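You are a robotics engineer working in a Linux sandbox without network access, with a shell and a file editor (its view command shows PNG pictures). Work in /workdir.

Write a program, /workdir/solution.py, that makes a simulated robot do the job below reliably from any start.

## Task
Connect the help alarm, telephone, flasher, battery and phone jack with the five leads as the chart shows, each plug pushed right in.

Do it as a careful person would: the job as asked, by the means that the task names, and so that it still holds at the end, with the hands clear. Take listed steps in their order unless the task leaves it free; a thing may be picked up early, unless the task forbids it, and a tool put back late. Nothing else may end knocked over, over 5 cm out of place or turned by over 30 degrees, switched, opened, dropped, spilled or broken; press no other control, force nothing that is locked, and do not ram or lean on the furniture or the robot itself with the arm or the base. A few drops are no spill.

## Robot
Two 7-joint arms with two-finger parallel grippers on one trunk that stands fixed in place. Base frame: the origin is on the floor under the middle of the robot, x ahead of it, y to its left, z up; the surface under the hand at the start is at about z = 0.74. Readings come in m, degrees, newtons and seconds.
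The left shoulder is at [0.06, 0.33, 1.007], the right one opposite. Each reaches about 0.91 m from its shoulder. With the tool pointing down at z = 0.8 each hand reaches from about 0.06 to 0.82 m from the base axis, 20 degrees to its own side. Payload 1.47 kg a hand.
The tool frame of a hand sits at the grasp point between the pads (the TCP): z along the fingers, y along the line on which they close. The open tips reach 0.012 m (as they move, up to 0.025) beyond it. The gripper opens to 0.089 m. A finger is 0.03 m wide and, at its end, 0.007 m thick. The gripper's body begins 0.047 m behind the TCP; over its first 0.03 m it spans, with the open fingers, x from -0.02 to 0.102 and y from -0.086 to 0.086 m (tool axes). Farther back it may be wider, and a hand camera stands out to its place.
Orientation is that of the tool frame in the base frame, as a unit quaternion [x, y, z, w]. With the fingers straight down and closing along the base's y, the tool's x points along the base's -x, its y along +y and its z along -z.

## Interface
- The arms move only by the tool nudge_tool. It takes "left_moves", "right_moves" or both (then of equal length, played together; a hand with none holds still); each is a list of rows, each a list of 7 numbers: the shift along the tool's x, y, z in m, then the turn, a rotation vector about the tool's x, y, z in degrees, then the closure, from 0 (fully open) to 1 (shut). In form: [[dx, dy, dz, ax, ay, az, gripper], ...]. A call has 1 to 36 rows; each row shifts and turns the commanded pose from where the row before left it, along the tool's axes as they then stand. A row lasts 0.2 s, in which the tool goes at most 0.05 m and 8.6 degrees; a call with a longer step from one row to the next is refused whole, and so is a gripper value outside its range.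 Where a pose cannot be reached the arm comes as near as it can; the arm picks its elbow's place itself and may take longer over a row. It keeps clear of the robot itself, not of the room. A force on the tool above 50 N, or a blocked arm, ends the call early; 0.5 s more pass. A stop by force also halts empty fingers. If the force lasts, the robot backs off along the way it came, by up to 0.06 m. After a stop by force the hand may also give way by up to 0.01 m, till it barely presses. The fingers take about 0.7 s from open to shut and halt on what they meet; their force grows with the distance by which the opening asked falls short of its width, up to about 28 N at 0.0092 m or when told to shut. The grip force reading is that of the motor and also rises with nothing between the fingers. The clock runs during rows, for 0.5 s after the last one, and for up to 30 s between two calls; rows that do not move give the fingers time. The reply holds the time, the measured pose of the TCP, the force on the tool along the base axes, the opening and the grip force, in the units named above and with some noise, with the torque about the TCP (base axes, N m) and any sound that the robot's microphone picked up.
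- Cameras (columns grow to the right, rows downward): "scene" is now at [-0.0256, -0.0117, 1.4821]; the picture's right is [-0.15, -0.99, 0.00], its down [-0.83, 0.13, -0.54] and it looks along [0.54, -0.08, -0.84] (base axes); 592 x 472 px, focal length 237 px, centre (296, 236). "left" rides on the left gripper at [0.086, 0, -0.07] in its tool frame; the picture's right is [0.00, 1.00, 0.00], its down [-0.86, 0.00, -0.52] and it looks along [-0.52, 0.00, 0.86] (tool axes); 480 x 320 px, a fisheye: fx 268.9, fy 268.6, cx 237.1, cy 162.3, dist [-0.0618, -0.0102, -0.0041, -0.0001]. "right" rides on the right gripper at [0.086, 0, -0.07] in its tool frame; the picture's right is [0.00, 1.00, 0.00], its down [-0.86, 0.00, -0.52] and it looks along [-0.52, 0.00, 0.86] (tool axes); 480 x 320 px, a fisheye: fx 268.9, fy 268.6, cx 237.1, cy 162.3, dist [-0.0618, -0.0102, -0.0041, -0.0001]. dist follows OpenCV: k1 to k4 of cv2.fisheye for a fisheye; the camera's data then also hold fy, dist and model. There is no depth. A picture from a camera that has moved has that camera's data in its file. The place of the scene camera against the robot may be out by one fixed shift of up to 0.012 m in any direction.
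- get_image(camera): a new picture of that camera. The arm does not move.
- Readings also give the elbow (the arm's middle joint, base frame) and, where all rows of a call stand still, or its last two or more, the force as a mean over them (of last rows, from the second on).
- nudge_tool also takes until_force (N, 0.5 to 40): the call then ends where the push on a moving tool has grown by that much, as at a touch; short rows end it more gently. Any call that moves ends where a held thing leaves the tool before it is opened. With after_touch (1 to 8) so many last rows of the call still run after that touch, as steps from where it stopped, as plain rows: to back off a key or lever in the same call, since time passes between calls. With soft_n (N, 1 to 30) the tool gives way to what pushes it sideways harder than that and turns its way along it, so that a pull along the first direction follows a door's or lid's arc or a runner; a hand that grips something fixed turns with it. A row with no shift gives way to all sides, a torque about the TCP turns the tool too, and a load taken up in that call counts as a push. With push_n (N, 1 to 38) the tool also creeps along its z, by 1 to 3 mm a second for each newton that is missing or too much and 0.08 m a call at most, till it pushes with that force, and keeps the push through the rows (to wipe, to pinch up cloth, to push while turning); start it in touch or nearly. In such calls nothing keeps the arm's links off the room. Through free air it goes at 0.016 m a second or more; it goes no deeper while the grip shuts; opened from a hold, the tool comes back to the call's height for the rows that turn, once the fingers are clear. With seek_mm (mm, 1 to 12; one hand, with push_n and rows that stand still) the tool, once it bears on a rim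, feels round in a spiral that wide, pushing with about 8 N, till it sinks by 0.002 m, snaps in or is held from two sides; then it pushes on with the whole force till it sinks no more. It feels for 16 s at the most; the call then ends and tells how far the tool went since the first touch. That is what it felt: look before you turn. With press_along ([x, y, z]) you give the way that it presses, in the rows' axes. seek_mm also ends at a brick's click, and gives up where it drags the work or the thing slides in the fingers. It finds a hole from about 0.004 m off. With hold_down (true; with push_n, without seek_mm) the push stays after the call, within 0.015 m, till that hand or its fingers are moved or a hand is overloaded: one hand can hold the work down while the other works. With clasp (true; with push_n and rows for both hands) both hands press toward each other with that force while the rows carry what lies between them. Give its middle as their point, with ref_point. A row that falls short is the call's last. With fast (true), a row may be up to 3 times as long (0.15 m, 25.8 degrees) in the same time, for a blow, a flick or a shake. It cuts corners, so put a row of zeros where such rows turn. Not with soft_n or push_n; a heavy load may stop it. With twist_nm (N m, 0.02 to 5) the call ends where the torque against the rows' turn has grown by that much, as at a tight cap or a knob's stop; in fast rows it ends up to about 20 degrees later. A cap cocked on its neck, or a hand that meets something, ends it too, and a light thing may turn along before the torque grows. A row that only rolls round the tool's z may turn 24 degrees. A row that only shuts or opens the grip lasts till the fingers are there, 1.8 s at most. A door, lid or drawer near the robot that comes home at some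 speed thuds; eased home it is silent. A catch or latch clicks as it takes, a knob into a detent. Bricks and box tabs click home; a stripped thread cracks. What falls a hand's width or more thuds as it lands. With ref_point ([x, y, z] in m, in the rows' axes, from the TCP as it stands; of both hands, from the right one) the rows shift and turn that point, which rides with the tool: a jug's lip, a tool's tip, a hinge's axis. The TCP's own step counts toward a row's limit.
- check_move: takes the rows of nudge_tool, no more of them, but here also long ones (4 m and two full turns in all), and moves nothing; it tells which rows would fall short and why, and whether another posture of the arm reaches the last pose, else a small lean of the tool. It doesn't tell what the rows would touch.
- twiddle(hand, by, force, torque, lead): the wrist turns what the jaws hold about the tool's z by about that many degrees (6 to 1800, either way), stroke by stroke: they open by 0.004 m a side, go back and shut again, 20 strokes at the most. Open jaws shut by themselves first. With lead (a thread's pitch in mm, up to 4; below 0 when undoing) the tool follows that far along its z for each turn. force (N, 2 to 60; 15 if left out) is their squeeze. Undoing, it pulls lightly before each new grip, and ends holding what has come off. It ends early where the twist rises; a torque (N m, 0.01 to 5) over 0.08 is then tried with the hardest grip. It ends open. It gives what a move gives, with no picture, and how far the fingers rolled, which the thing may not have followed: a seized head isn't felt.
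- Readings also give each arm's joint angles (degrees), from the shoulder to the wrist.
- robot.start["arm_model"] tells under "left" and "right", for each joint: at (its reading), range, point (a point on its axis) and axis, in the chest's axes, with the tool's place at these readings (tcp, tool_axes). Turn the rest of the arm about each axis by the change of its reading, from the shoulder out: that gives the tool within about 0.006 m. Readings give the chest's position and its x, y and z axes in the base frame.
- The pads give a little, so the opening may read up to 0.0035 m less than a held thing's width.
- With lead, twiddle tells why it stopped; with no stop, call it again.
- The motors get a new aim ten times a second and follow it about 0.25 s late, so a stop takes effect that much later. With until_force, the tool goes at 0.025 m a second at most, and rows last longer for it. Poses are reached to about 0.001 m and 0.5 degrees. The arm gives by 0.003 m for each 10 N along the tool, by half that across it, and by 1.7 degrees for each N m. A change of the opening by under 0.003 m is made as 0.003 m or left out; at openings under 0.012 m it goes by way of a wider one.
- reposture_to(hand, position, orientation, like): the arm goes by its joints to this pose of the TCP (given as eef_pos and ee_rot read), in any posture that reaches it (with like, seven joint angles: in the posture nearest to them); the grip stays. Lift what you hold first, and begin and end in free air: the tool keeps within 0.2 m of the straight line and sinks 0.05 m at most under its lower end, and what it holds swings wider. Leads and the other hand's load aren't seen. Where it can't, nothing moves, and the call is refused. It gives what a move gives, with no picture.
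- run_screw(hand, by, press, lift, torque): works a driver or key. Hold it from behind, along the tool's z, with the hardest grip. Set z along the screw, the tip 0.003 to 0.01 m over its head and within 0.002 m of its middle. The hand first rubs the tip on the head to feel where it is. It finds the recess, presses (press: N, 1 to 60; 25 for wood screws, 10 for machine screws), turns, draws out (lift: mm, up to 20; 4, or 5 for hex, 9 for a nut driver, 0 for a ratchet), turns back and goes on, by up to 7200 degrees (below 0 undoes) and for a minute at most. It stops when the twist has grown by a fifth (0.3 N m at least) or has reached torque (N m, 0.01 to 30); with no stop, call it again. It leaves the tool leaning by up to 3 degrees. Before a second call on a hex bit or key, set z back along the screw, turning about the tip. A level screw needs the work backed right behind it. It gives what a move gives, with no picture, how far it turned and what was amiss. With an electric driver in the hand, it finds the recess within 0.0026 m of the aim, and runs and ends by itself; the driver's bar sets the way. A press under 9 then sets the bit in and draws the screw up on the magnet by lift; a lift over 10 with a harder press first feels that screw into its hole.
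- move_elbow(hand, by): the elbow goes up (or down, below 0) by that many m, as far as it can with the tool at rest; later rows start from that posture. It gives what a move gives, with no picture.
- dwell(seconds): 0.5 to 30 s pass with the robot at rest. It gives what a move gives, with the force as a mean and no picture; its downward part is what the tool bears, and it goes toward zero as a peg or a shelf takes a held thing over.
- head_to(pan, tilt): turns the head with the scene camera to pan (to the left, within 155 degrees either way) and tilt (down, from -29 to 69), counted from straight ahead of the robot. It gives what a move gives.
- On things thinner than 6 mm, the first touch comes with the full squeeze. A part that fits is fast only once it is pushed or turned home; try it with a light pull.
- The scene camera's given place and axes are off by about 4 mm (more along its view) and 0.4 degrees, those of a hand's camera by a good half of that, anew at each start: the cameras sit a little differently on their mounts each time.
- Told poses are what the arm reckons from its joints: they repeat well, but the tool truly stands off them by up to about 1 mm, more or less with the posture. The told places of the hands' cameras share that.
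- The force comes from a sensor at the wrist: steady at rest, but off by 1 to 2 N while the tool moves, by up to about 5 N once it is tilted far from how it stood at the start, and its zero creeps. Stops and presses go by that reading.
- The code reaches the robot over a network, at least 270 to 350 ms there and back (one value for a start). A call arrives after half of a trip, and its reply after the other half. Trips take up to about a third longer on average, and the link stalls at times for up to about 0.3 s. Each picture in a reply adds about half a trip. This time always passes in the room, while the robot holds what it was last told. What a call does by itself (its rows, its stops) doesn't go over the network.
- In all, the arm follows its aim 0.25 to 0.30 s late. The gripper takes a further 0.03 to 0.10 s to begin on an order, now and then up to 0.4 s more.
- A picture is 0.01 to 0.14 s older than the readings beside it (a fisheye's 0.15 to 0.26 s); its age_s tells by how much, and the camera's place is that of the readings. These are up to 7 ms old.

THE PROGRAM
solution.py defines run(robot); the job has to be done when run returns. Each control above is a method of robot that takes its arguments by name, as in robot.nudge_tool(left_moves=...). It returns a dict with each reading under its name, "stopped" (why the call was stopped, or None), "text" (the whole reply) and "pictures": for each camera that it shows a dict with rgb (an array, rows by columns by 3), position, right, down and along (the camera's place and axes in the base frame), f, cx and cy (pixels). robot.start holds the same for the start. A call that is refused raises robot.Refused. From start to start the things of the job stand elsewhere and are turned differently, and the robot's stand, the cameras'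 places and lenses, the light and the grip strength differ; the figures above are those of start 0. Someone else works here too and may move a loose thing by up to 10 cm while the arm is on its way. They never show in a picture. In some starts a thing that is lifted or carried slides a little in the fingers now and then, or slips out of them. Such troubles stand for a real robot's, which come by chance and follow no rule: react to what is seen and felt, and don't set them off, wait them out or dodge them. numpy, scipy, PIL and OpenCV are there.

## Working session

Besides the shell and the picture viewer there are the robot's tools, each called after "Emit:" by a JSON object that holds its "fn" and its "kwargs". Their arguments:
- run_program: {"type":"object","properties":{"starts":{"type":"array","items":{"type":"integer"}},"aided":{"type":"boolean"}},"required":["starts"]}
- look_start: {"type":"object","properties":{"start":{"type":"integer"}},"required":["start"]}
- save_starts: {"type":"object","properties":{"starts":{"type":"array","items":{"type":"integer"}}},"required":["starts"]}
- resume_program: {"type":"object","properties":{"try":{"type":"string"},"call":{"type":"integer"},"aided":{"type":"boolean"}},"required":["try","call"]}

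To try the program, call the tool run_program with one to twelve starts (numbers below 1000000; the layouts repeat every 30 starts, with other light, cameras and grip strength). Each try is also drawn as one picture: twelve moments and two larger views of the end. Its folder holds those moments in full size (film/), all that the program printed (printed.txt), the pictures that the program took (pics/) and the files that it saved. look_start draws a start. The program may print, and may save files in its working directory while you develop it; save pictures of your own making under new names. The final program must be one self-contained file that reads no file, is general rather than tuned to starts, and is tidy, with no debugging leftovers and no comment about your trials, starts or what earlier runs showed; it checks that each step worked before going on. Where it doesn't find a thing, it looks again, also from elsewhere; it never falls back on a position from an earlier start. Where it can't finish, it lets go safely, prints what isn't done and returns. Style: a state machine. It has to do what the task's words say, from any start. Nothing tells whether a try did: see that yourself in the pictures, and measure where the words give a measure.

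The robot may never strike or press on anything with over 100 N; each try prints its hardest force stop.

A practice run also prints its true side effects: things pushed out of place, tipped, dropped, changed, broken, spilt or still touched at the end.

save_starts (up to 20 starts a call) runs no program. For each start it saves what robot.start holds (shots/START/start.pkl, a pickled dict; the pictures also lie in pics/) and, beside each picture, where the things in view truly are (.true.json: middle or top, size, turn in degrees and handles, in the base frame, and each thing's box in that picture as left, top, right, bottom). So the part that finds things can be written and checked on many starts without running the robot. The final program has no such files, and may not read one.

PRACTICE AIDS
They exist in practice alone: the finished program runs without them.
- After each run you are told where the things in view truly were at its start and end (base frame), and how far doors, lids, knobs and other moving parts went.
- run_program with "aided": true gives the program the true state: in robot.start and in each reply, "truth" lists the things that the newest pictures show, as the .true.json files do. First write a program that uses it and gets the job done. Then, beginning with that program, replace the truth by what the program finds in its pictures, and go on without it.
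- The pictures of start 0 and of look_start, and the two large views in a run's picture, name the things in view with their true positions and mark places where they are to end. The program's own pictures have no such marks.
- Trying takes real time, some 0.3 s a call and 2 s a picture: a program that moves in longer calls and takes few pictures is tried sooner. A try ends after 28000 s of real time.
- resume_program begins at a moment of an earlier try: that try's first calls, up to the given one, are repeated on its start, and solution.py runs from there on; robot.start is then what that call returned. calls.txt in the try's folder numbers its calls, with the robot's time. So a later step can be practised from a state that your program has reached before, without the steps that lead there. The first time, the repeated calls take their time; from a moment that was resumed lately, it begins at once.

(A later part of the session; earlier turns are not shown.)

```bash
cd /workdir; cat src/e_job.py
```

```text
# --------------------------------------------------------------------------- the job

PLAIN_FACE = 2.9        # scores from which a face, a plug, its outline and a socket's hole count as found
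PLAIN_PLUG = 0.62
PLAIN_OUTLINE = 0.75
PLAIN_HOLE = 0.45
GUARD = 4.0             # N at which a move near the things is stopped
HOLD_FORCE = 23.0       # N with which a device is held down
TRIES = 12              # setbacks and detours after which a plug is given up

# Where the hands look from: forward and to the side of the row's middle, and the height.
VIEWPOINTS = [(-0.17, 0.19, 0.26), (-0.22, 0.29, 0.26), (-0.12, 0.13, 0.24), (-0.27, 0.16, 0.28)]
# Where the nose is tried (left, up) after it has met the socket's rim so many times.
SEARCH = np.array([(0, 0), (0, 1.5), (0, -1.5), (1.5, 0), (-1.5, 0)]) / 1000


class State(Enum):
    SURVEY = auto()     # find the devices and the loose plugs, and check the seated ones
    CHOOSE = auto()     # the next plug, its hand and its way
    HOVER = auto()      # look at the plug from close by
    DETOUR = auto()     # it is hemmed in; plan to draw it out first
    LAND = auto()       # bring the open fingers down round it
    PICK = auto()
    CARRY = auto()
    LAY = auto()        # put the plug down at a better place
    ALIGN = auto()      # sight the socket through the fingers
    HOLD = auto()       # the other hand holds the device down
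    PUSH = auto()       # one short step into the socket
    BACK_OFF = auto()   # the nose has missed the hole
    REGRIP = auto()     # the plug is stuck part of the way in
    SEAT = auto()       # it has snapped in; push it against its stop
    RELEASE = auto()
    RECOVER = auto()    # after a setback: put down what is held and clear the hands
    FINISH = auto()


@dataclass
class Task:
    """One plug's move: into the socket at one end of its lead, or first to a resting place."""
    colour: str
    end: tuple
    plug: np.ndarray
    seat: np.ndarray
    rest: np.ndarray
    hold: np.ndarray                # the pose that the grip refers to; on a bent cord it is not the plug's
    grip: Grip
    arm: Arm
    joints: np.ndarray
    cost: float
    landing: Grip = None            # how the fingers come down
    held: bool = False
    raised: float = 0.0             # how much higher than planned the hand took the plug
    profile: np.ndarray = None      # how the plug then looked between the fingers
    mouth: Pose = None              # the hand's pose with the nose at the socket's mouth
    zero: np.ndarray = None         # the force reading before the nose touches
    touch: float = np.inf           # how deep the nose was when it was first felt
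    peak: float = 0.0               # the hardest push before the snap
    misses: int = 0
    regrips: int = 0
    helped: bool = False

    @property
    def kind(self):
        return kind_of(self.colour)

    @property
    def device(self):
        return DEVICES[self.end[0]]

    @property
    def loose(self):
        return Loose(self.colour, self.end, self.plug, self.seat)


class Job:
    def __init__(self, robot):
        self.rig = Rig(robot)
        self.row = np.array([0.63, 0.0, 0.0])       # the middle of the devices' fronts; straight ahead at first
        self.faces, self.plugs, self.views = {}, {}, []
        self.pushed = set()                         # the sockets into which a plug has been pushed
        self.home = set()                           # those in which it is still seen
        self.doubtful = set()                       # those in which it was not heard to snap in
        self.tries = Counter()                      # for each socket, and for each hand and grip used for it
        self.able = {}                              # for each socket, the arms that may fill it
        self.task = self.helper = None

    def run(self):
        state = State.SURVEY
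        while state is not None:
            try:
                state = getattr(self, state.name.lower())()
            except Setback as setback:
                print(f"{state.name}: {setback}")
                self.count_try()
                hopeless = state is State.RECOVER or self.tries[None] >= TRIES / 2
                state = None if state is State.FINISH else State.FINISH if hopeless else State.RECOVER
        self.report()

    def count_try(self):
        task = self.task
        used = {task.arm, task.grip, task.landing} if task else ()
        self.tries.update([task and task.end] + [(task.end, means) for means in used])

    def open_ends(self, colour):
        return [end for end in CHART[colour] if end not in self.home]

    def ends_to_do(self, colour):
        return [end for end in self.open_ends(colour) if self.tries[end] < TRIES]

    def taken(self, name):
        return [label for device, label in self.home if device == name]

    def hanging(self, colour):
        """The other leads whose cords hang from sockets."""
        return [other for other in CHART if other != colour and len(self.open_ends(other)) < 2]

    def seat_at(self, end):
        face = self.faces[end[0]]
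        return np.array([*spot(face, -BODY / 2, socket_of(end).side)[:2], face[2]])

    # ---- SURVEY

    def survey(self):
        self.task, self.views, self.able, lost = None, [], {}, list(DEVICES)
        for viewpoint in VIEWPOINTS:
            fronts, overhead = self.look_round(*viewpoint)
            self.views += fronts + overhead
            for name in DEVICES:
                if name in lost and self.locate_device(name, fronts):
                    lost.remove(name)
                for view in fronts if name not in lost else []:
                    view.hide(device_box(name, self.faces[name]))
            if not lost:
                self.row = self.rig.left.chain.row = self.rig.right.chain.row = row_of(self.faces)
                self.locate_plugs()
                seen = [len(self.plugs[c]) == len(self.open_ends(c)) for c in CHART if self.ends_to_do(c)]
                if all(seen) or (any(seen) and viewpoint != VIEWPOINTS[0]):
                    break
        if lost:
            raise Setback(f"the {lost[0]} was not found")
        return State.CHOOSE

    def look_round(self, forward, side, height):
        """Both hands look at the devices' fronts and then straight down at the table."""
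        poses = {}
        for arm in self.rig.in_turn():
            own = [tool_pose(spot(self.row, forward, arm.side * side, height), self.row[2], pitch) for pitch in (20, 0)]
            arm.rise()
            arm.aim_fingers(FULL_OPENING)
            if not (arm.can_follow(own) and np.linalg.norm(arm.pose.position - own[0].position) < 0.05):
                joints, cost = arm.chain.plan(own)
                if np.isinf(cost):
                    continue
                arm.enter(own[0], joints)
            poses[arm] = own
        views = [], []
        for turn in range(2 if poses else 0):
            self.rig.play({arm: arm.rows([own[turn]]) + [arm.still()] * 3 for arm, own in poses.items()})
            views[turn].extend(arm.look(calibrate=not self.home and turn == 0) for arm in poses)
        return views

    def locate_device(self, name, views):
        """Fit a device where it last stood, or else search for it; says whether its place is known."""
        def best(finds):
            return max(finds, key=lambda find: find[1], default=(None, 0))

        taken, known = self.taken(name), name in self.faces
        face, score = best(rated_face(view, name, self.faces[name], taken) for view in views if known)
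        note("face", name, face, score)
        if score < PLAIN_FACE and known and DEVICES[name].friction == FIXED:
            return True
        if score < PLAIN_FACE:
            found = best(find_face(view, name, taken) for view in views)
            note("face", name, *found)
            if found[1] >= PLAIN_FACE:
                face, score = found
            elif score < 0.85 * PLAIN_FACE:
                return False
        self.faces[name] = face
        return True

    def mask(self, view):
        """A view with the devices and the plugs in them left out."""
        view = copy(view)
        view.seen = view.seen.copy()
        for name, face in self.faces.items():
            view.hide(device_box(name, face, 0.002))
        for end in self.home:
            view.hide(box(self.seat_at(end), [-BOOT, BODY / 2], [-0.009, 0.009], [0.028, 0.044]))
        return view

    def locate_plugs(self):
        self.home = {end for end in self.pushed if filled(self.views, self.faces[end[0]], socket_of(end)) > 0.3}
        note("gone" if self.home != self.pushed else "face", self.pushed - self.home)
        finds = [(pose, score, colour) for view in map(self.mask, self.views) for colour in CHART
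                 if self.open_ends(colour) for pose, score in spot_plugs(view, colour, self.hanging(colour))]
        finds = [find for find in apart(finds) if find[1] >= PLAIN_PLUG]
        note("plugs", finds)
        self.plugs = {colour: [pose for pose, _, own in finds if own == colour][:len(self.open_ends(colour))]
                      for colour in CHART}

    # ---- CHOOSE, DETOUR

    def choose(self):
        for loose in self.in_order():
            grips = sorted(FIRM_GRIPS, key=lambda grip: self.tries[loose.end, grip] // 3)
            firm = [(loose.plug, grip) for grip in grips]
            self.task = self.plan_move(loose, None, firm) or self.plan_relay(loose, firm + self.light_holds(loose))
            if self.task:
                return State.HOVER
            print(f"CHOOSE: no way is seen for the {loose.colour} plug")
            self.tries[loose.end] += 2
        to_do = [end for colour in CHART for end in self.ends_to_do(colour)]
        self.tries.update(3 * to_do)
        return State.SURVEY if to_do else State.FINISH

    def detour(self):
        task = self.plan_relay(self.task.loose, self.light_holds(self.task.loose))
        if not task:
            raise Setback(f"the {self.task.colour} plug cannot be drawn out")
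        self.task = task
        return State.HOVER

    def loose_plugs(self, colour):
        """A lead's left plug belongs in its left socket, so that the cord gets no loop."""
        def leftness(pose):
            return local(self.row, pose)[1]

        plugs = sorted(self.plugs[colour], key=leftness)
        first = leftness(plugs[0]) if len(plugs) == 1 else -1.0
        ends = sorted(self.open_ends(colour), key=lambda end: abs(leftness(self.seat_at(end)) - first))
        return [Loose(colour, end, plug, self.seat_at(end)) for plug, end in zip(plugs, ends)]

    def in_order(self):
        """The loose plugs, first the one that hinders the others least; troublesome ones wait."""
        lying = [loose for colour in CHART for loose in self.loose_plugs(colour) if self.tries[loose.end] < TRIES]
        far_seats = [self.seat_at(far_end(loose.colour, loose.end)) for loose in lying]
        costs = [harm + 0.1 * np.linalg.norm(loose.plug[:2] - loose.seat[:2]) + 3 * (self.tries[loose.end] // 6)
                 + len(self.open_ends(loose.colour)) - len(self.plugs[loose.colour])
                 for loose, harm in zip(lying, hindrances(lying, far_seats, self.row))]
        note("order", [(lying[k].colour, lying[k].end[0][:3], costs[k]) for k in np.argsort(costs)])
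        return [lying[k] for k in np.argsort(costs)]

    def light_holds(self, loose):
        """The holds on a plug's boot and cord, from the nearest of the views that show most of them."""
        views = sorted(self.views, key=lambda view: np.linalg.norm(view.position - spot(loose.plug)))
        return max((light_holds(view, loose.colour, loose.plug) for view in views), key=len)

    def ways_to_hold(self, helper, end):
        """The routes, each with its first posture, by which a hand can hold down the device of a socket."""
        for route in press_routes(self.faces[end[0]], DEVICES[end[0]], socket_of(end), helper.side):
            joints, cost = helper.chain.plan(route)
            if np.isfinite(cost):
                yield route, joints

    def arms_for(self, end):
        """The arms that may fill a socket: if it can be had, the other hand has a way to hold the device."""
        if end not in self.able:
            self.able[end] = [arm for arm in self.rig.arms if any(self.ways_to_hold(self.rig.other(arm), end))]
        return self.able[end] if self.able[end] and self.tries[end] < 8 else self.rig.arms

    def is_clear(self, hold, grip):
        """Whether the hand comes down clear of the devices and of the plugs that stick out of them."""
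        fingers = spot(hold, BODY / 2 - SET_BACK + grip.along - FINGER_HALF)
        return clear_of_devices([grasp_pose(hold, grip)], self.faces, margin=0.003) and all(
            (np.abs(local(self.seat_at(end), fingers) + (0.012, 0)) > (0.042, 0.034)).any() for end in self.home)

    def goal_pose(self, end, rest, grip, gap=STAND_OFF):
        return socket_pose(self.faces[end[0]], socket_of(end), grip, gap) if rest is None else grasp_pose(rest, grip)

    def whole_route(self, loose, rest, hold, grip):
        """The hand's way down to a plug and on to its goal, if it keeps off the devices."""
        if not self.is_clear(hold, grip):
            return None
        start = grasp_pose(hold, grip)
        way = carry_route(start, self.goal_pose(loose.end, rest, grip), self.faces, nose_reach(loose.colour, grip))
        return way and [start, *way, self.goal_pose(loose.end, rest, grip, -0.01)]

    def plan_move(self, loose, rest, holds):
        """The easiest way to take a plug to its socket or to a resting place, if there is one."""
        arms = self.arms_for(loose.end) if rest is None else self.rig.arms
        for hold in holds:
            route = self.whole_route(loose, rest, *hold)
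            if route:
                side = local(self.row, (route[0].position + route[-1].position) / 2)[1]
                route.insert(0, at_height(route[0], ENTRY))
                task = min((Task(*loose, rest, *hold, arm, *arm.chain.plan(route)) for arm in arms),
                           key=lambda task: task.cost - 4 * task.arm.side * side + self.tries[task.end, task.arm] // 3)
                if np.isfinite(task.cost):
                    return task
        return None

    def resting_places(self, loose):
        """Places within a lead's reach: first bare ones near the plug and its socket, not across its mate."""
        moves = lattice(span(-0.18, -0.06, 0.015), span(-0.20, 0.20, 0.02), [-28, 0, 28])
        rests, far = around(loose.seat, moves), far_end(loose.colour, loose.end)
        bare = bareness(self.views, rests)
        cost = np.linalg.norm(rests[:, :2] - loose.plug[:2], axis=1) + 1.3 * np.hypot(moves[:, 0], moves[:, 1]) \
            + 0.002 * np.abs(moves[:, 2]) + 8 * np.maximum(0.99 - bare, 0)
        usable = (bare > 0.85) & (np.abs(local(self.row, rests)) < (0.21, 0.42)).all(1)
        way = np.sign(local(self.seat_at(far), loose.seat)[1])
< truncated lines 304-368 >
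...     return pose
        pose = fit_outline(view.without(hanging), task.colour, task.plug)
        note("hover share", colour_share(view, task.colour, pose))
        if colour_share(view, task.colour, pose) < 0.5:
            raise Setback(f"the {task.colour} plug is no longer where it was seen")
        return pose

    def choose_landing(self, view):
        """Settle on the barest place for the fingers to come down; says whether there is one."""
        task = self.task
        caught = clutter(view, task.colour, task.hold, NOTCH)
        mess = {grip: clutter(view, task.colour, task.hold, grip) + caught * (grip.along < -0.02)
                for grip in landings(task.grip)}
        note("landings", [int(area) for area in mess.values()])
        for grip in sorted(mess, key=lambda grip: mess[grip] + max(500 * grip.along, -1200 * grip.along)
                           + 8 * self.tries[task.end, grip]):
            if mess[grip] < 20 + 1.5 * self.tries[task.end] ** 2 and self.is_clear(task.hold, grip) \
                    and task.arm.can_follow([grasp_pose(task.hold, grip)]):
                task.landing = grip
                return True
        return False

    def choose_light_hold(self, view):
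        """Settle on the part of the boot or the cord that is least hemmed in."""
        task = self.task
        holds = sorted(light_holds(view, task.colour, task.plug), key=lambda hold: clutter(view, task.colour, *hold)
                       - 500 * hold[1].along + 40 * self.tries[task.end, hold[1]])
        note("holds", [(hold[1].along, int(clutter(view, task.colour, *hold))) for hold in holds])
        for hold, grip in holds:
            route = self.whole_route(task.loose, task.rest, hold, grip)
            if route and task.arm.can_follow(route):
                task.hold, task.grip, task.landing = hold, grip, grip
                return
        raise Setback(f"the {task.colour} plug is out of reach")

    def land(self):
        task, arm = self.task, self.task.arm
        down = grasp_pose(task.hold, task.landing)
        arm.aim_fingers(task.landing.opening)
        arm.go(shifted(down, LOOK_RISE * UP), shifted(down, 0.015 * UP), step=0.005, until_force=GUARD + 1)
        arm.move(down, step=0.0025, until_force=GUARD)
        raised = arm.pose.position[2] - down.position[2]
        note("land", tuple(task.landing), raised)
        if raised > 0.002:
            raise Setback(f"something lies beside the {task.colour} plug")
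        if task.landing.opening < task.grip.opening:
            arm.set_fingers(task.grip.opening)
        if task.landing != task.grip:
            way = [grasp_pose(task.hold, grip) for grip in (task.landing._replace(along=0.0), task.grip)]
            arm.go(*(shifted(pose, (raised + 0.0003) * UP) for pose in way), step=0.004, until_force=GUARD + 1)
        return State.PICK

    def pick(self):
        task, arm = self.task, self.task.arm
        if task.grip in FIRM_GRIPS:
            self.centre_fingers()
        task.raised = arm.pose.position[2] - grasp_pose(task.hold, task.grip).position[2]
        arm.set_fingers(0)
        note("grip", arm.opening, task.raised)
        self.check_grip()
        task.held = True
        if task.rest is None:
            task.profile = held_profile(arm.look(), held_points(arm.pose, task.grip))
        return State.CARRY

    def centre_fingers(self):
        """Move the open fingers along the plug until its body is seen to lie between them."""
        task, arm = self.task, self.task.arm
        for _ in range(3):
            view = arm.look()
            plug, score = sight_plug(view, task.colour, task.hold)
            shift = local(task.hold, plug)[0] * ahead(task.hold[2])
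            note("centre", 1000 * local(task.hold, plug), plug[2] - task.hold[2], score, colour_share(view, task.colour, plug))
            if score < PLAIN_OUTLINE or np.linalg.norm(shift) < 0.003:
                return
            task.hold += shift
            arm.go(shifted(arm.pose, shift), step=0.004, until_force=GUARD + 1)
        raise Setback(f"the {task.colour} plug does not stay between the fingers")

    def check_grip(self):
        task, opening = self.task, self.task.arm.opening
        least = task.kind.width - 0.0012 if task.grip in FIRM_GRIPS else 0.0012
        most = 0.0055 if task.grip in CORD_GRIPS else task.kind.width + 0.0012
        if not least < opening < most:
            task.held &= opening > 0.0012
            raise Setback(f"the fingers do not hold the {task.colour} plug alone ({opening:.4f} m)")

    def carry(self):
        """Draw the plug back from under any cord that lies on its nose, then take it to its goal."""
        task, arm = self.task, self.task.arm
        lifted, back = shifted(arm.pose, 0.005 * UP), np.clip(0.022 - task.landing.along, 0.022, 0.040)
        arm.move(lifted, shifted(lifted, -back * ahead(task.hold[2])), until_force=GUARD)
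        goal = shifted(self.goal_pose(task.end, task.rest, task.grip), task.raised * UP)
        route = carry_route(arm.pose, goal, self.faces, nose_reach(task.colour, task.grip))
        if route is None:
            raise Setback("there is no way past the devices")
        arm.go(*(route if task.rest is None else route[:-1]), until_force=GUARD)
        self.check_grip()
        return State.ALIGN if task.rest is None else State.LAY

    def lay(self):
        self.put_down()
        self.count_try()
        return State.SURVEY

    def put_down(self):
        task, arm = self.task, self.task.arm
        down = at_height(arm.pose, grasp_pose(task.hold, task.grip).position[2] + task.raised + 0.001)
        if not arm.move(shifted(down, 0.012 * UP), until_force=GUARD)["stopped"]:
            arm.move(down, step=0.0025, until_force=GUARD - 1)
        self.let_go(0.044)

    def let_go(self, opening):
        arm = self.task.arm
        arm.set_fingers(max(opening, arm.opening))
        self.task.held = False
        arm.nudge(0.06 * UP, step=0.02)

    # ---- ALIGN, HOLD, PUSH, BACK_OFF, REGRIP, SEAT, RELEASE

    def sighting_pose(self, gap=STAND_OFF):
        task = self.task
        left, up = SEARCH[task.misses]
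        return shifted(self.goal_pose(task.end, None, task.grip, gap),
                       left * leftward(self.faces[task.end[0]][2]) + (up + task.raised + 0.0004) * UP)

    def align(self):
        task, arm, name = self.task, self.task.arm, self.task.end[0]
        for _ in range(4):
            view = arm.look()
            face, score = sight_socket(view, name, task.end[1], self.faces[name], self.taken(name))
            note("align", face - self.faces[name], score, slide(task.profile, held_profile(view, held_points(arm.pose, task.grip))))
            if score < PLAIN_HOLE:
                raise Setback(f"{task.end[1]} of the {name} is no longer where it was seen")
            self.faces[name] = face
            if np.linalg.norm(self.sighting_pose().position - arm.pose.position) < 0.004:
                break
            arm.go(self.sighting_pose(), until_force=GUARD)
        self.check_grip()
        steps, gain = slide(task.profile, held_profile(view, held_points(arm.pose, task.grip)))
        if abs(steps) >= 3 and gain > 0.07 and self.tries[task.end] < TRIES / 2:
            raise Setback(f"the {task.colour} plug has slid in the fingers")
        if task.device.holds and not task.helped:
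            return State.HOLD
        task.mouth, task.zero, task.touch, task.peak = self.sighting_pose(task.kind.nose), arm.force, np.inf, 0.0
        arm.go(self.sighting_pose(task.kind.nose + 0.003), step=0.006)
        self.rig.snapped = False
        return State.PUSH

    def hold(self):
        task, helper = self.task, self.rig.other(self.task.arm)
        task.helped = True
        for route, joints in islice(self.ways_to_hold(helper, task.end), 0, 12, 2):
            with suppress(Setback):
                if self.press_down(helper, route, joints):
                    return State.ALIGN
            note("! hold failed")
            self.lift_helper()
        print(f"HOLD: the {helper.name} hand found no hold on the {task.end[0]}")
        return State.ALIGN

    def press_down(self, helper, route, joints):
        """The finger tips press straight down on a device, and draw it a little towards the plug."""
        helper.enter(route[0], joints)
        self.helper = helper
        helper.aim_fingers(0)
        helper.go(route[1], shifted(route[2], 0.005 * UP), step=0.025)
        zero, wanted = helper.force, HOLD_FORCE * UP + 4 * self.socket_axes()[0]
        helper.press(-0.008 * UP, step=0.0014)
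        for _ in range(6):
            missing = wanted - (helper.force - zero)
            note("hold", helper.force - zero, 1000 * (helper.pose.position - route[2].position), 1000 * helper.strain)
            if np.linalg.norm(missing) < 4 or np.linalg.norm(helper.pose.position - route[2].position) > 0.012:
                break
            if not helper.press(-0.8 * helper.give(missing), step=0.005):
                break
        return (helper.force - zero)[2] > 0.7 * HOLD_FORCE

    def lift_helper(self):
        if self.helper:
            helper, self.helper = self.helper, None
            helper.relax()
            over = shifted(helper.pose, 0.05 * UP)
            helper.move(over, at_height(shifted(over, -0.09 * over.axes[:, 2]), ENTRY))

    def socket_axes(self):
        yaw = self.faces[self.task.end[0]][2]
        return np.array([ahead(yaw), leftward(yaw), UP])

    def load(self):
        """How hard the plug is pushed in, is pushed to the left by its socket, and bears down."""
        return self.socket_axes() @ (self.task.arm.force - self.task.zero) * (-1, 1, 1)

    def offset(self):
        """How far the nose is past the socket's mouth, to the left of it and over it."""
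        return self.socket_axes() @ (self.task.arm.pose.position - self.task.mouth.position)

    def step_in(self):
        """Push a little further and give way sideways; bear down on a device that is not held and might slide."""
        task, (push, side, down), offset = self.task, self.load(), self.offset()
        note("push", *(1000 * offset), push, side, down, self.rig.snapped)
        if offset[0] < 0 and push < 1:
            return task.arm.press(((0.002, 0, 0) - offset) @ self.socket_axes(), step=0.002)
        wanted = push + (11 if offset[0] > task.kind.nose + 0.003 else 6) - task.device.friction
        most = 0 if self.helper or offset[0] < 0.002 or push < 2.5 else 16 if task.kind.keyed else 5
        step = (0.002 if offset[0] < 0.003 or push > 30 else 0.003, 0.00015 * side,
                np.clip(0.00035 * (down - np.clip(wanted, 0, most)), -0.0025, 0.001))
        return task.arm.press(step @ self.socket_axes())

    def push(self):
        task, (push, _, down), (depth, _, height) = self.task, self.load(), self.offset()
        if self.rig.snapped:
            return State.SEAT
        task.peak = max(task.peak, push)
        task.touch = min(task.touch, depth if push > 1.5 else np.inf)
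        on_rim = (push > 7 and depth < 0.002) or (push > 14 and depth < task.touch + 0.001)
        if on_rim or (depth > 0.010 and task.peak < 1.5):
            return State.BACK_OFF
        if height < -0.003:
            return State.REGRIP if down > 3 else State.BACK_OFF
        hardest = 32 + 3 * task.regrips if task.regrips or depth < 0.006 else 21 if task.kind.keyed else 26
        if (push < hardest and depth < task.kind.nose + 0.008 and self.step_in()) or self.rig.snapped:
            return State.PUSH
        return State.REGRIP if depth > 0.006 else State.BACK_OFF

    def back_off(self):
        task, (depth, _, _) = self.task, self.offset()
        note("push", *(1000 * self.offset()), *self.load(), False)
        task.arm.relax()
        task.arm.nudge(-(STAND_OFF - task.kind.nose + depth) * self.socket_axes()[0], step=0.006)
        if depth > 0.005 or task.misses + 1 == len(SEARCH):
            raise Setback(f"the {task.colour} plug did not find its socket")
        task.misses += 1
        return State.ALIGN

    def regrip(self):
        """Let the plug set itself straight in the socket, and take it anew."""
        task, arm, inward = self.task, self.task.arm, self.socket_axes()[0]
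        note("push", *(1000 * self.offset()), *self.load(), False)
        arm.relax()
        task.regrips += 1
        if task.regrips == 3:
            return State.RELEASE
        arm.set_fingers(arm.opening + 0.008)
        task.held = False
        arm.move(at_height(shifted(arm.pose, -0.002 * inward), task.mouth.position[2]))
        task.mouth, task.zero, task.touch = shifted(arm.pose, -(task.kind.nose - 0.003) * inward), arm.force, 0.0
        arm.set_fingers(0)
        self.check_grip()
        task.held = True
        return State.PUSH

    def seat(self):
        start = depth = self.offset()[0]
        while self.step_in() and depth + 0.0007 < self.offset()[0] < start + 0.0035:
            depth = self.offset()[0]
            if self.load()[0] > self.task.peak + 4:
                break
        note("push", *(1000 * self.offset()), *self.load(), True)
        self.task.arm.relax()
        return State.RELEASE

    def release(self):
        task = self.task
        self.pushed.add(task.end)
        self.home.add(task.end)
        self.doubtful = self.doubtful - {task.end} if self.rig.snapped else self.doubtful | {task.end}
        self.let_go(0.026)
        self.lift_helper()
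        print(f"the {task.colour} plug is in {task.end[1]} of the {task.end[0]}")
        return State.SURVEY

    # ---- RECOVER, FINISH

    def recover(self):
        task = self.task
        self.lift_helper()
        if not task:
            for arm in self.rig.in_turn():
                arm.retire()
        elif task.held:
            self.carry_back()
            self.put_down()
        elif task.arm.pose.position[2] < TABLE + 0.08:
            self.let_go(min(0.031, task.arm.opening + 0.014))
        return State.SURVEY

    def carry_back(self):
        """Take the held plug over a bare place, or else over where it lay."""
        task = self.task
        for rest in [*self.resting_places(task.loose)[:60], task.hold]:
            goal = grasp_pose(rest, task.grip)
            route = carry_route(task.arm.pose, goal, self.faces, nose_reach(task.colour, task.grip))
            if route and task.arm.can_follow(route):
                task.arm.move(*route[:-1], until_force=GUARD + 1)
                return

    def finish(self):
        for arm in self.rig.arms:
            arm.rise()

    def report(self):
        for colour, ends in CHART.items():
            for end in ends:
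                if end not in self.home:
                    print(f"not done: the {colour} lead is not in {end[1]} of the {end[0]}")
                elif end in self.doubtful:
                    print(f"in doubt: the {colour} plug did not snap into {end[1]} of the {end[0]}")


def run(robot):
    Job(robot).run()
```

```bash
cd /workdir; sed -n 300,372p src/e_job.py; cat src/d_geo.py; cat src/z_debug.py
```

```text
        cost = np.linalg.norm(rests[:, :2] - loose.plug[:2], axis=1) + 1.3 * np.hypot(moves[:, 0], moves[:, 1]) \
            + 0.002 * np.abs(moves[:, 2]) + 8 * np.maximum(0.99 - bare, 0)
        usable = (bare > 0.85) & (np.abs(local(self.row, rests)) < (0.21, 0.42)).all(1)
        way = np.sign(local(self.seat_at(far), loose.seat)[1])
        mates = [self.seat_at(far)] if far in self.home else \
            [mate for mate in self.plugs[loose.colour] if np.linalg.norm(mate[:2] - loose.plug[:2]) > 0.03]
        for mate in mates:
            cost += 0.3 * (way * (local(self.row, rests)[:, 1] - local(self.row, mate)[1]) < 0.03)
            usable &= np.linalg.norm(rests[:, :2] - mate[:2], axis=1) < 0.27
        return rests[usable][np.argsort(cost[usable])]

    def plan_relay(self, loose, holds):
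        """A move to a bare place from which the plug can be taken to its socket in one go."""
        def leads_on(plug, grips):
            return self.plan_move(loose, None, [(plug, grip) for grip in grips])

        holds = [hold for hold in holds if self.is_clear(*hold)
                 and any(np.isfinite(arm.chain.plan([grasp_pose(*hold)])[1]) for arm in self.rig.arms)]
        rests = self.resting_places(loose)[self.tries[loose.end]:] if holds else []
        for rest in [*rests[:30], *rests[30::5]]:
            if leads_on(rest, FIRM_GRIPS[:1]) and all(leads_on(rest + (0, 0, turn), FIRM_GRIPS) for turn in (-7, 7)):
                task = self.plan_move(loose, rest, holds)
                if task:
                    return task
        return None

    # ---- HOVER, LAND, PICK, CARRY, LAY

    def make_room(self, arm, points):
        """Take the other hand aside if it is near any of the points."""
        other = self.rig.other(arm)
        needed = max(other.side * local(self.row, point)[1] for point in points) + 0.25
        if other.side * local(self.row, other.pose.position)[1] < needed - 0.01:
            for side, forward in lattice(np.minimum(needed, HAND_OUT[other.side]), [-0.17, -0.12, -0.22, -0.05]):
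                pose = tool_pose(spot(self.row, forward, other.side * side, 0.28), self.row[2], 0)
                joints, cost = other.chain.plan([pose])
                if np.isfinite(cost):
                    other.enter(pose, joints)
                    return

    def hover(self):
        task, arm = self.task, self.task.arm
        grasp = grasp_pose(task.hold, task.grip)
        self.make_room(arm, [grasp.position, self.goal_pose(task.end, task.rest, task.grip).position])
        arm.enter(at_height(grasp, ENTRY), task.joints)
        arm.aim_fingers(LOOK_OPENING)
        arm.go(at_height(grasp, OVER - 0.02))
        for _ in range(3):
            arm.go(shifted(grasp_pose(task.hold, task.grip), LOOK_RISE * UP), until_force=GUARD)
            view = self.mask(arm.look())
            change = self.find_again(view) - task.plug
            task.plug += change
            note("hover", change)
            if np.linalg.norm(change[:2]) < 0.008 and abs(wrap(change[2])) < 10:
                break
        self.views.append(view)
        view.hide(box(task.plug, [BODY / 2, 0.030], [-0.008, 0.008], [0.001, 0.012]))
        if task.grip in FIRM_GRIPS:
            return State.LAND if self.choose_landing(view) else State.DETOUR
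        self.choose_light_hold(view)
        return State.LAND

    def find_again(self, view):
        """The plug's pose in a close view, if it still lies where it was seen."""
        task, hanging = self.task, self.hanging(self.task.colour)
        for pose, score in spot_plugs(view, task.colour, hanging):
            if score >= PLAIN_PLUG - 0.1 and np.linalg.norm(pose[:2] - task.plug[:2]) < 0.025 \
                    and abs(wrap(pose[2] - task.plug[2])) < 30:
                return pose
        pose = fit_outline(view.without(hanging), task.colour, task.plug)
        note("hover share", colour_share(view, task.colour, pose))
        if colour_share(view, task.colour, pose) < 0.5:
            raise Setback(f"the {task.colour} plug is no longer where it was seen")

# --------------------------------------------------------------------------- ways and grasps

FINGER_HALF = 0.015     # half a finger's width
TIP = 0.025             # how far the tips of nearly shut fingers stand beyond the TCP
SET_BACK = 0.004        # the fingers' front edge is this far behind the plug's shoulder
LOOK_RISE = 0.075       # a plug is looked at from this far over its grasp
LOOK_OPENING = 0.055    # with the fingers this far open
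CARRY_HEIGHT = 0.060    # of a carried plug's axis over the table
STAND_OFF = 0.032       # from a held plug's shoulder to the face, when the socket is sighted

# How a plug is taken: the hand's pitch, how far forward of the usual place on the plug,
# how high the finger tips stay over the table, and the opening with which they come down.
Grip = namedtuple("Grip", "pitch along gap opening")
FIRM_GRIPS = [Grip(pitch, 0.0, 0.001, 0.031) for pitch in (7, 2, 13)]
# These only serve to draw a plug out to a better place: by its boot or by its cord.
BOOT_GRIP = Grip(0, -0.025, 0.0035, 0.018)
CORD_GRIPS = [Grip(0, along, 0.0008, 0.018) for along in (-0.036, -0.048, -0.060, -0.072, -0.088)]
# Where a cord is in the way of a firm grip, the fingers come down so far forward of the plug's
# body and so far open, and shove the cord off on their way to it.
LANDINGS = [(along / 1000, 0.031) for along in (0, 7, -7, 13, 19, 26, -14, 34, 44, -20)] \
    + [(0.038, 0.019), (0.054, 0.0), (-0.027, 0.017)]
NOTCH = Grip(0, -0.012, 0.0, 0.002)     # a cord that lies here, behind the body, cannot be shoved forward

# Corners of the fingers, the gripper's body, the camera and the wrist in the tool frame.
HAND = np.vstack([lattice([-0.015, 0.015], [-0.026, 0.026], [TIP, -0.01]),
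                  lattice([-0.020, 0.040], [-0.056, 0, 0.056], [-0.047]),
                  lattice([0.070, 0.102], [-0.030, 0.030], [-0.047]),
                  lattice([-0.040], [-0.025, 0.025], [-0.10])])


def holding(shoulder, yaw, grip):
    """The hand's pose when the shoulder of the plug that it holds is at a point."""
    cos, sin = np.cos(np.radians(grip.pitch)), np.sin(np.radians(grip.pitch))
    forward = FINGER_HALF * cos + TIP * sin + SET_BACK - grip.along
    down = TIP * cos + FINGER_HALF * sin + grip.gap - PLUG_AXIS
    return tool_pose(shoulder - forward * ahead(yaw) + down * UP, yaw, grip.pitch)


def grasp_pose(plug, grip):
    return holding(spot(plug, BODY / 2, 0, PLUG_AXIS), plug[2], grip)


def socket_pose(face, socket, grip, gap):
    return holding(spot(face, -gap, socket.side, SOCKET_AXIS), face[2], grip)


def held_points(pose, grip):
    """Rows of points across a held plug, in half millimetres from its cord to its nose."""
    level = holding(np.zeros(3), 0, grip)
    points = lattice(span(-0.048, 0.020, 0.0005), span(-0.006, 0.006, 0.001), [0]).reshape(-1, 13, 3)
    return pose.position + (points - level.position) @ level.axes @ pose.axes.T


def landings(grip):
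    """The grips with which the fingers may come down; going forward, their tips have to be level."""
    return [Grip(grip.pitch if along >= 0 else 0, along, grip.gap, opening) for along, opening in LANDINGS]


def light_holds(view, colour, plug):
    """Grips on a plug's boot and cord, each with the pose that the plug would have on a straight cord."""
    cord, shown = follow_cord(view, colour, plug)
    holds = [(plug, BOOT_GRIP)]
    for grip in CORD_GRIPS:
        back = FINGER_HALF + SET_BACK - BODY / 2 - grip.along
        middle = round((back - BOOT) / 0.004)
        piece = slice(middle - 3, middle + 4)
        if shown[piece].mean() > 0.35:
            pinched = cord[piece].mean(0)
            holds.append((np.array([*spot(pinched, back)[:2], pinched[2]]), grip))
    return holds


def nose_reach(colour, grip):
    """How far a held plug's nose stands ahead of the fingers."""
    return max(0.0, SET_BACK - grip.along + kind_of(colour).nose)


def clear_of_devices(poses, faces, nose=0.0, margin=0.006):
    """Whether the hand, with a plug's nose ahead of its fingers, keeps off the devices at all poses."""
    corners = np.vstack([HAND, [-FINGER_HALF - nose, 0, TIP]])
    points = np.vstack([pose.position + corners @ pose.axes.T for pose in poses])
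    heights = points[:, 2] - TABLE
    for name, face in faces.items():
        device = DEVICES[name]
        forward, left = local(face, points).T
        within = (np.abs(left) < device.width / 2 + margin) & (forward < device.depth + margin)
        if (within & (forward > -margin) & (heights < device.height + margin)).any() or \
                (within & (forward > 0.015 - margin) & (heights < device.peak + margin)).any():
            return False
    return True


def carry_route(start, end, faces, nose):
    """Waypoints that lift a plug, take it across clear of the devices and end at a pose."""
    height = TABLE + CARRY_HEIGHT + TIP - PLUG_AXIS
    lifted, over = at_height(start, height), at_height(end, height)
    back = -ahead(np.mean([face[2] for face in faces.values()]))
    for detour in (0.0, 0.025, 0.05, 0.09, 0.14):
        route = [lifted, shifted(lifted, back * detour), shifted(over, back * detour), over]
        if clear_of_devices(trace(route, 0.012, 8)[2:-1] or [over], faces, nose):
            return [lifted, over, end] if detour == 0 else route + [end]
    return None


def press_routes(face, device, socket, side):
    """Ways for a hand's shut fingers down onto a device's top behind a socket, from the hand's own side."""
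    holds = [hold for hold in device.holds if side * (hold[1] - socket.side) > -0.025]
    for hold in sorted(holds, key=lambda hold: abs(hold[1] - socket.side - 0.01 * side))[:2]:
        for turn, lean in lattice(side * np.array([-68, -58, -45]), [28, 40, 52]):
            pose = tool_pose(spot(face, *hold, device.height), face[2] + turn + 180, -lean)
            pose = shifted(pose, -pose.axes @ (-FINGER_HALF, 0, TIP))
            over = shifted(pose, 0.05 * UP)
            yield [at_height(shifted(over, -0.09 * ahead(face[2] + turn)), ENTRY), over, pose]


# --------------------------------------------------------------------------- the order of the plugs

# A loose plug, the end of its lead at which it belongs, and its pose when it is seated there.
Loose = namedtuple("Loose", "colour end plug seat")


def cord_between(first, second):
    """Roughly how a stiff cord lies between plugs at two poses."""
    part, bow = np.linspace(0, 1, 40)[:, None, None], span(0, 0.3, 0.01)[:, None]
    curves = (1 - part) ** 2 * ((1 + 2 * part) * spot(first, -BOOT) - 3 * part * bow * ahead(first[2])) \
        + part ** 2 * ((3 - 2 * part) * spot(second, -BOOT) - 3 * (1 - part) * bow * ahead(second[2]))
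    return curves[:, np.abs(np.linalg.norm(np.diff(curves, axis=0), axis=2).sum(0) - CORD).argmin()]


def hindrance(moved, mate, lying, row):
    """How much the cord from a moved plug to its mate comes over or across each plug that is left lying."""
    cord, harm = cord_between(moved.seat, mate), []
    for other in lying:
        own = other.colour == moved.colour
        gap = np.linalg.norm((cord[:16] if own else cord) - spot(other.plug, -0.008), axis=1).min()
        start, goal, between = local(row, [moved.plug, moved.seat, other.plug])[:, 1]
        harm.append(ramp(gap, 0.045, 0.02) + ((start - between) * (goal - between) < 0) * (1.2 if own else 0.3))
    return harm


def hindrances(lying, far_seats, row):
    """For each loose plug, the least that cords get in the way of the others if it goes first."""
    mates = [next((k for k, other in enumerate(lying) if other.colour == one.colour and other is not one), None)
             for one in lying]
    harm = [[hindrance(one, pose, lying, row) for pose in (seat, seat if mate is None else lying[mate].plug)]
            for one, seat, mate in zip(lying, far_seats, mates)]

    @lru_cache(None)
    def least(first, rest):
        now = sum(harm[first][mates[first] in rest][k] for k in rest)
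        return now + 0.95 * min((least(k, rest - {k}) for k in rest), default=0)

    return [least(k, frozenset(range(len(lying))) - {k}) for k in range(len(lying))]


# ---- DEBUG
import pickle as _pk, time as _tm, traceback as _tb
np.set_printoptions(suppress=True, precision=4, linewidth=220)
_LOG, _NOTES = [], open("notes.txt", "w")
def _fmt(x):
    if isinstance(x, (float, np.floating)): return "%.2f" % x if abs(x) > 0.1 else "%.4f" % x
    if isinstance(x, (list, tuple)): return "[" + " ".join(map(_fmt, x)) + "]"
    return str(x)
def note(*a):
    _NOTES.write("  %d " % len(_LOG) + " ".join(map(_fmt, a)) + "\n"); _NOTES.flush()
_print = print
def print(*a):
    note("PRINT", *a)
    if " plug is in " not in a[0]: _print(len(_LOG), a[0][:70])
def _pack(r):
    enc = lambda im: cv2.imencode(".jpg", im[..., ::-1], [cv2.IMWRITE_JPEG_QUALITY, 94, cv2.IMWRITE_JPEG_SAMPLING_FACTOR, cv2.IMWRITE_JPEG_SAMPLING_FACTOR_444])[1].tobytes()
    return {**r, "pictures": {c: {**p, "rgb": enc(p["rgb"])} for c, p in (r.get("pictures") or {}).items()}}
class _Robot:
    def __init__(s, r): s.r, s.start, s.Refused = r, r.start, r.Refused; _LOG.append(("start", {}, _pack(r.start)))
    def __getattr__(s, n):
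        def f(**k):
            try: r = getattr(s.r, n)(**k)
            except s.Refused as e:
                _LOG.append((n, k, {"refused": str(e)})); note("! refused", n, str(e)[:150]); raise
            _LOG.append((n, k, _pack(r)))
            if r.get("stopped") or r.get("heard"): note("!", n, r.get("stopped"), r.get("heard"))
            return r
        return f
_STATES = []
def _wrap(name):
    g = getattr(Job, name)
    def f(self):
        t = self.task
        snap = dict(faces={k: v.copy() for k, v in self.faces.items()}, home=set(self.home), row=self.row.copy(),
                    mounts={a.name: a.mount for a in self.rig.arms},
                    task=t and dict(colour=t.colour, end=t.end, plug=t.plug.copy(), hold=t.hold.copy(), landing=t.landing and tuple(t.landing), rest=t.rest, arm=t.arm.name, grip=tuple(t.grip), misses=t.misses))
        if name == "push" and _STATES[-1][0] == "push": return g(self)
        _STATES.append((name, len(_LOG), snap))
        _NOTES.write("%s call %d t %.0f real %.0f %s\n" % (name.upper(), len(_LOG), self.rig.readings["t"], _tm.time() - _T0,
                     "" if name != "hover" else " ".join(map(_fmt, (t.colour, t.end, t.arm.name, t.plug, t.rest, tuple(t.grip), t.cost, np.degrees(t.joints).round())))))
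        if LIMIT and len(self.home) >= LIMIT and name == "survey": return None
        return g(self)
    setattr(Job, name, f)
for _s in State: _wrap(_s.name.lower())
_T0 = _tm.time()
def run(robot):
    job = None
    try:
        job = Job(_Robot(robot)); job.run()
    except Exception:
        _print(_tb.format_exc()[-900:]); note(_tb.format_exc())
    finally:
        _pk.dump(dict(log=_LOG, states=_STATES), open("log.pkl", "wb"))
        _print("home", len(job.home), "calls", len(_LOG), "real %.0f" % (_tm.time() - _T0))
```

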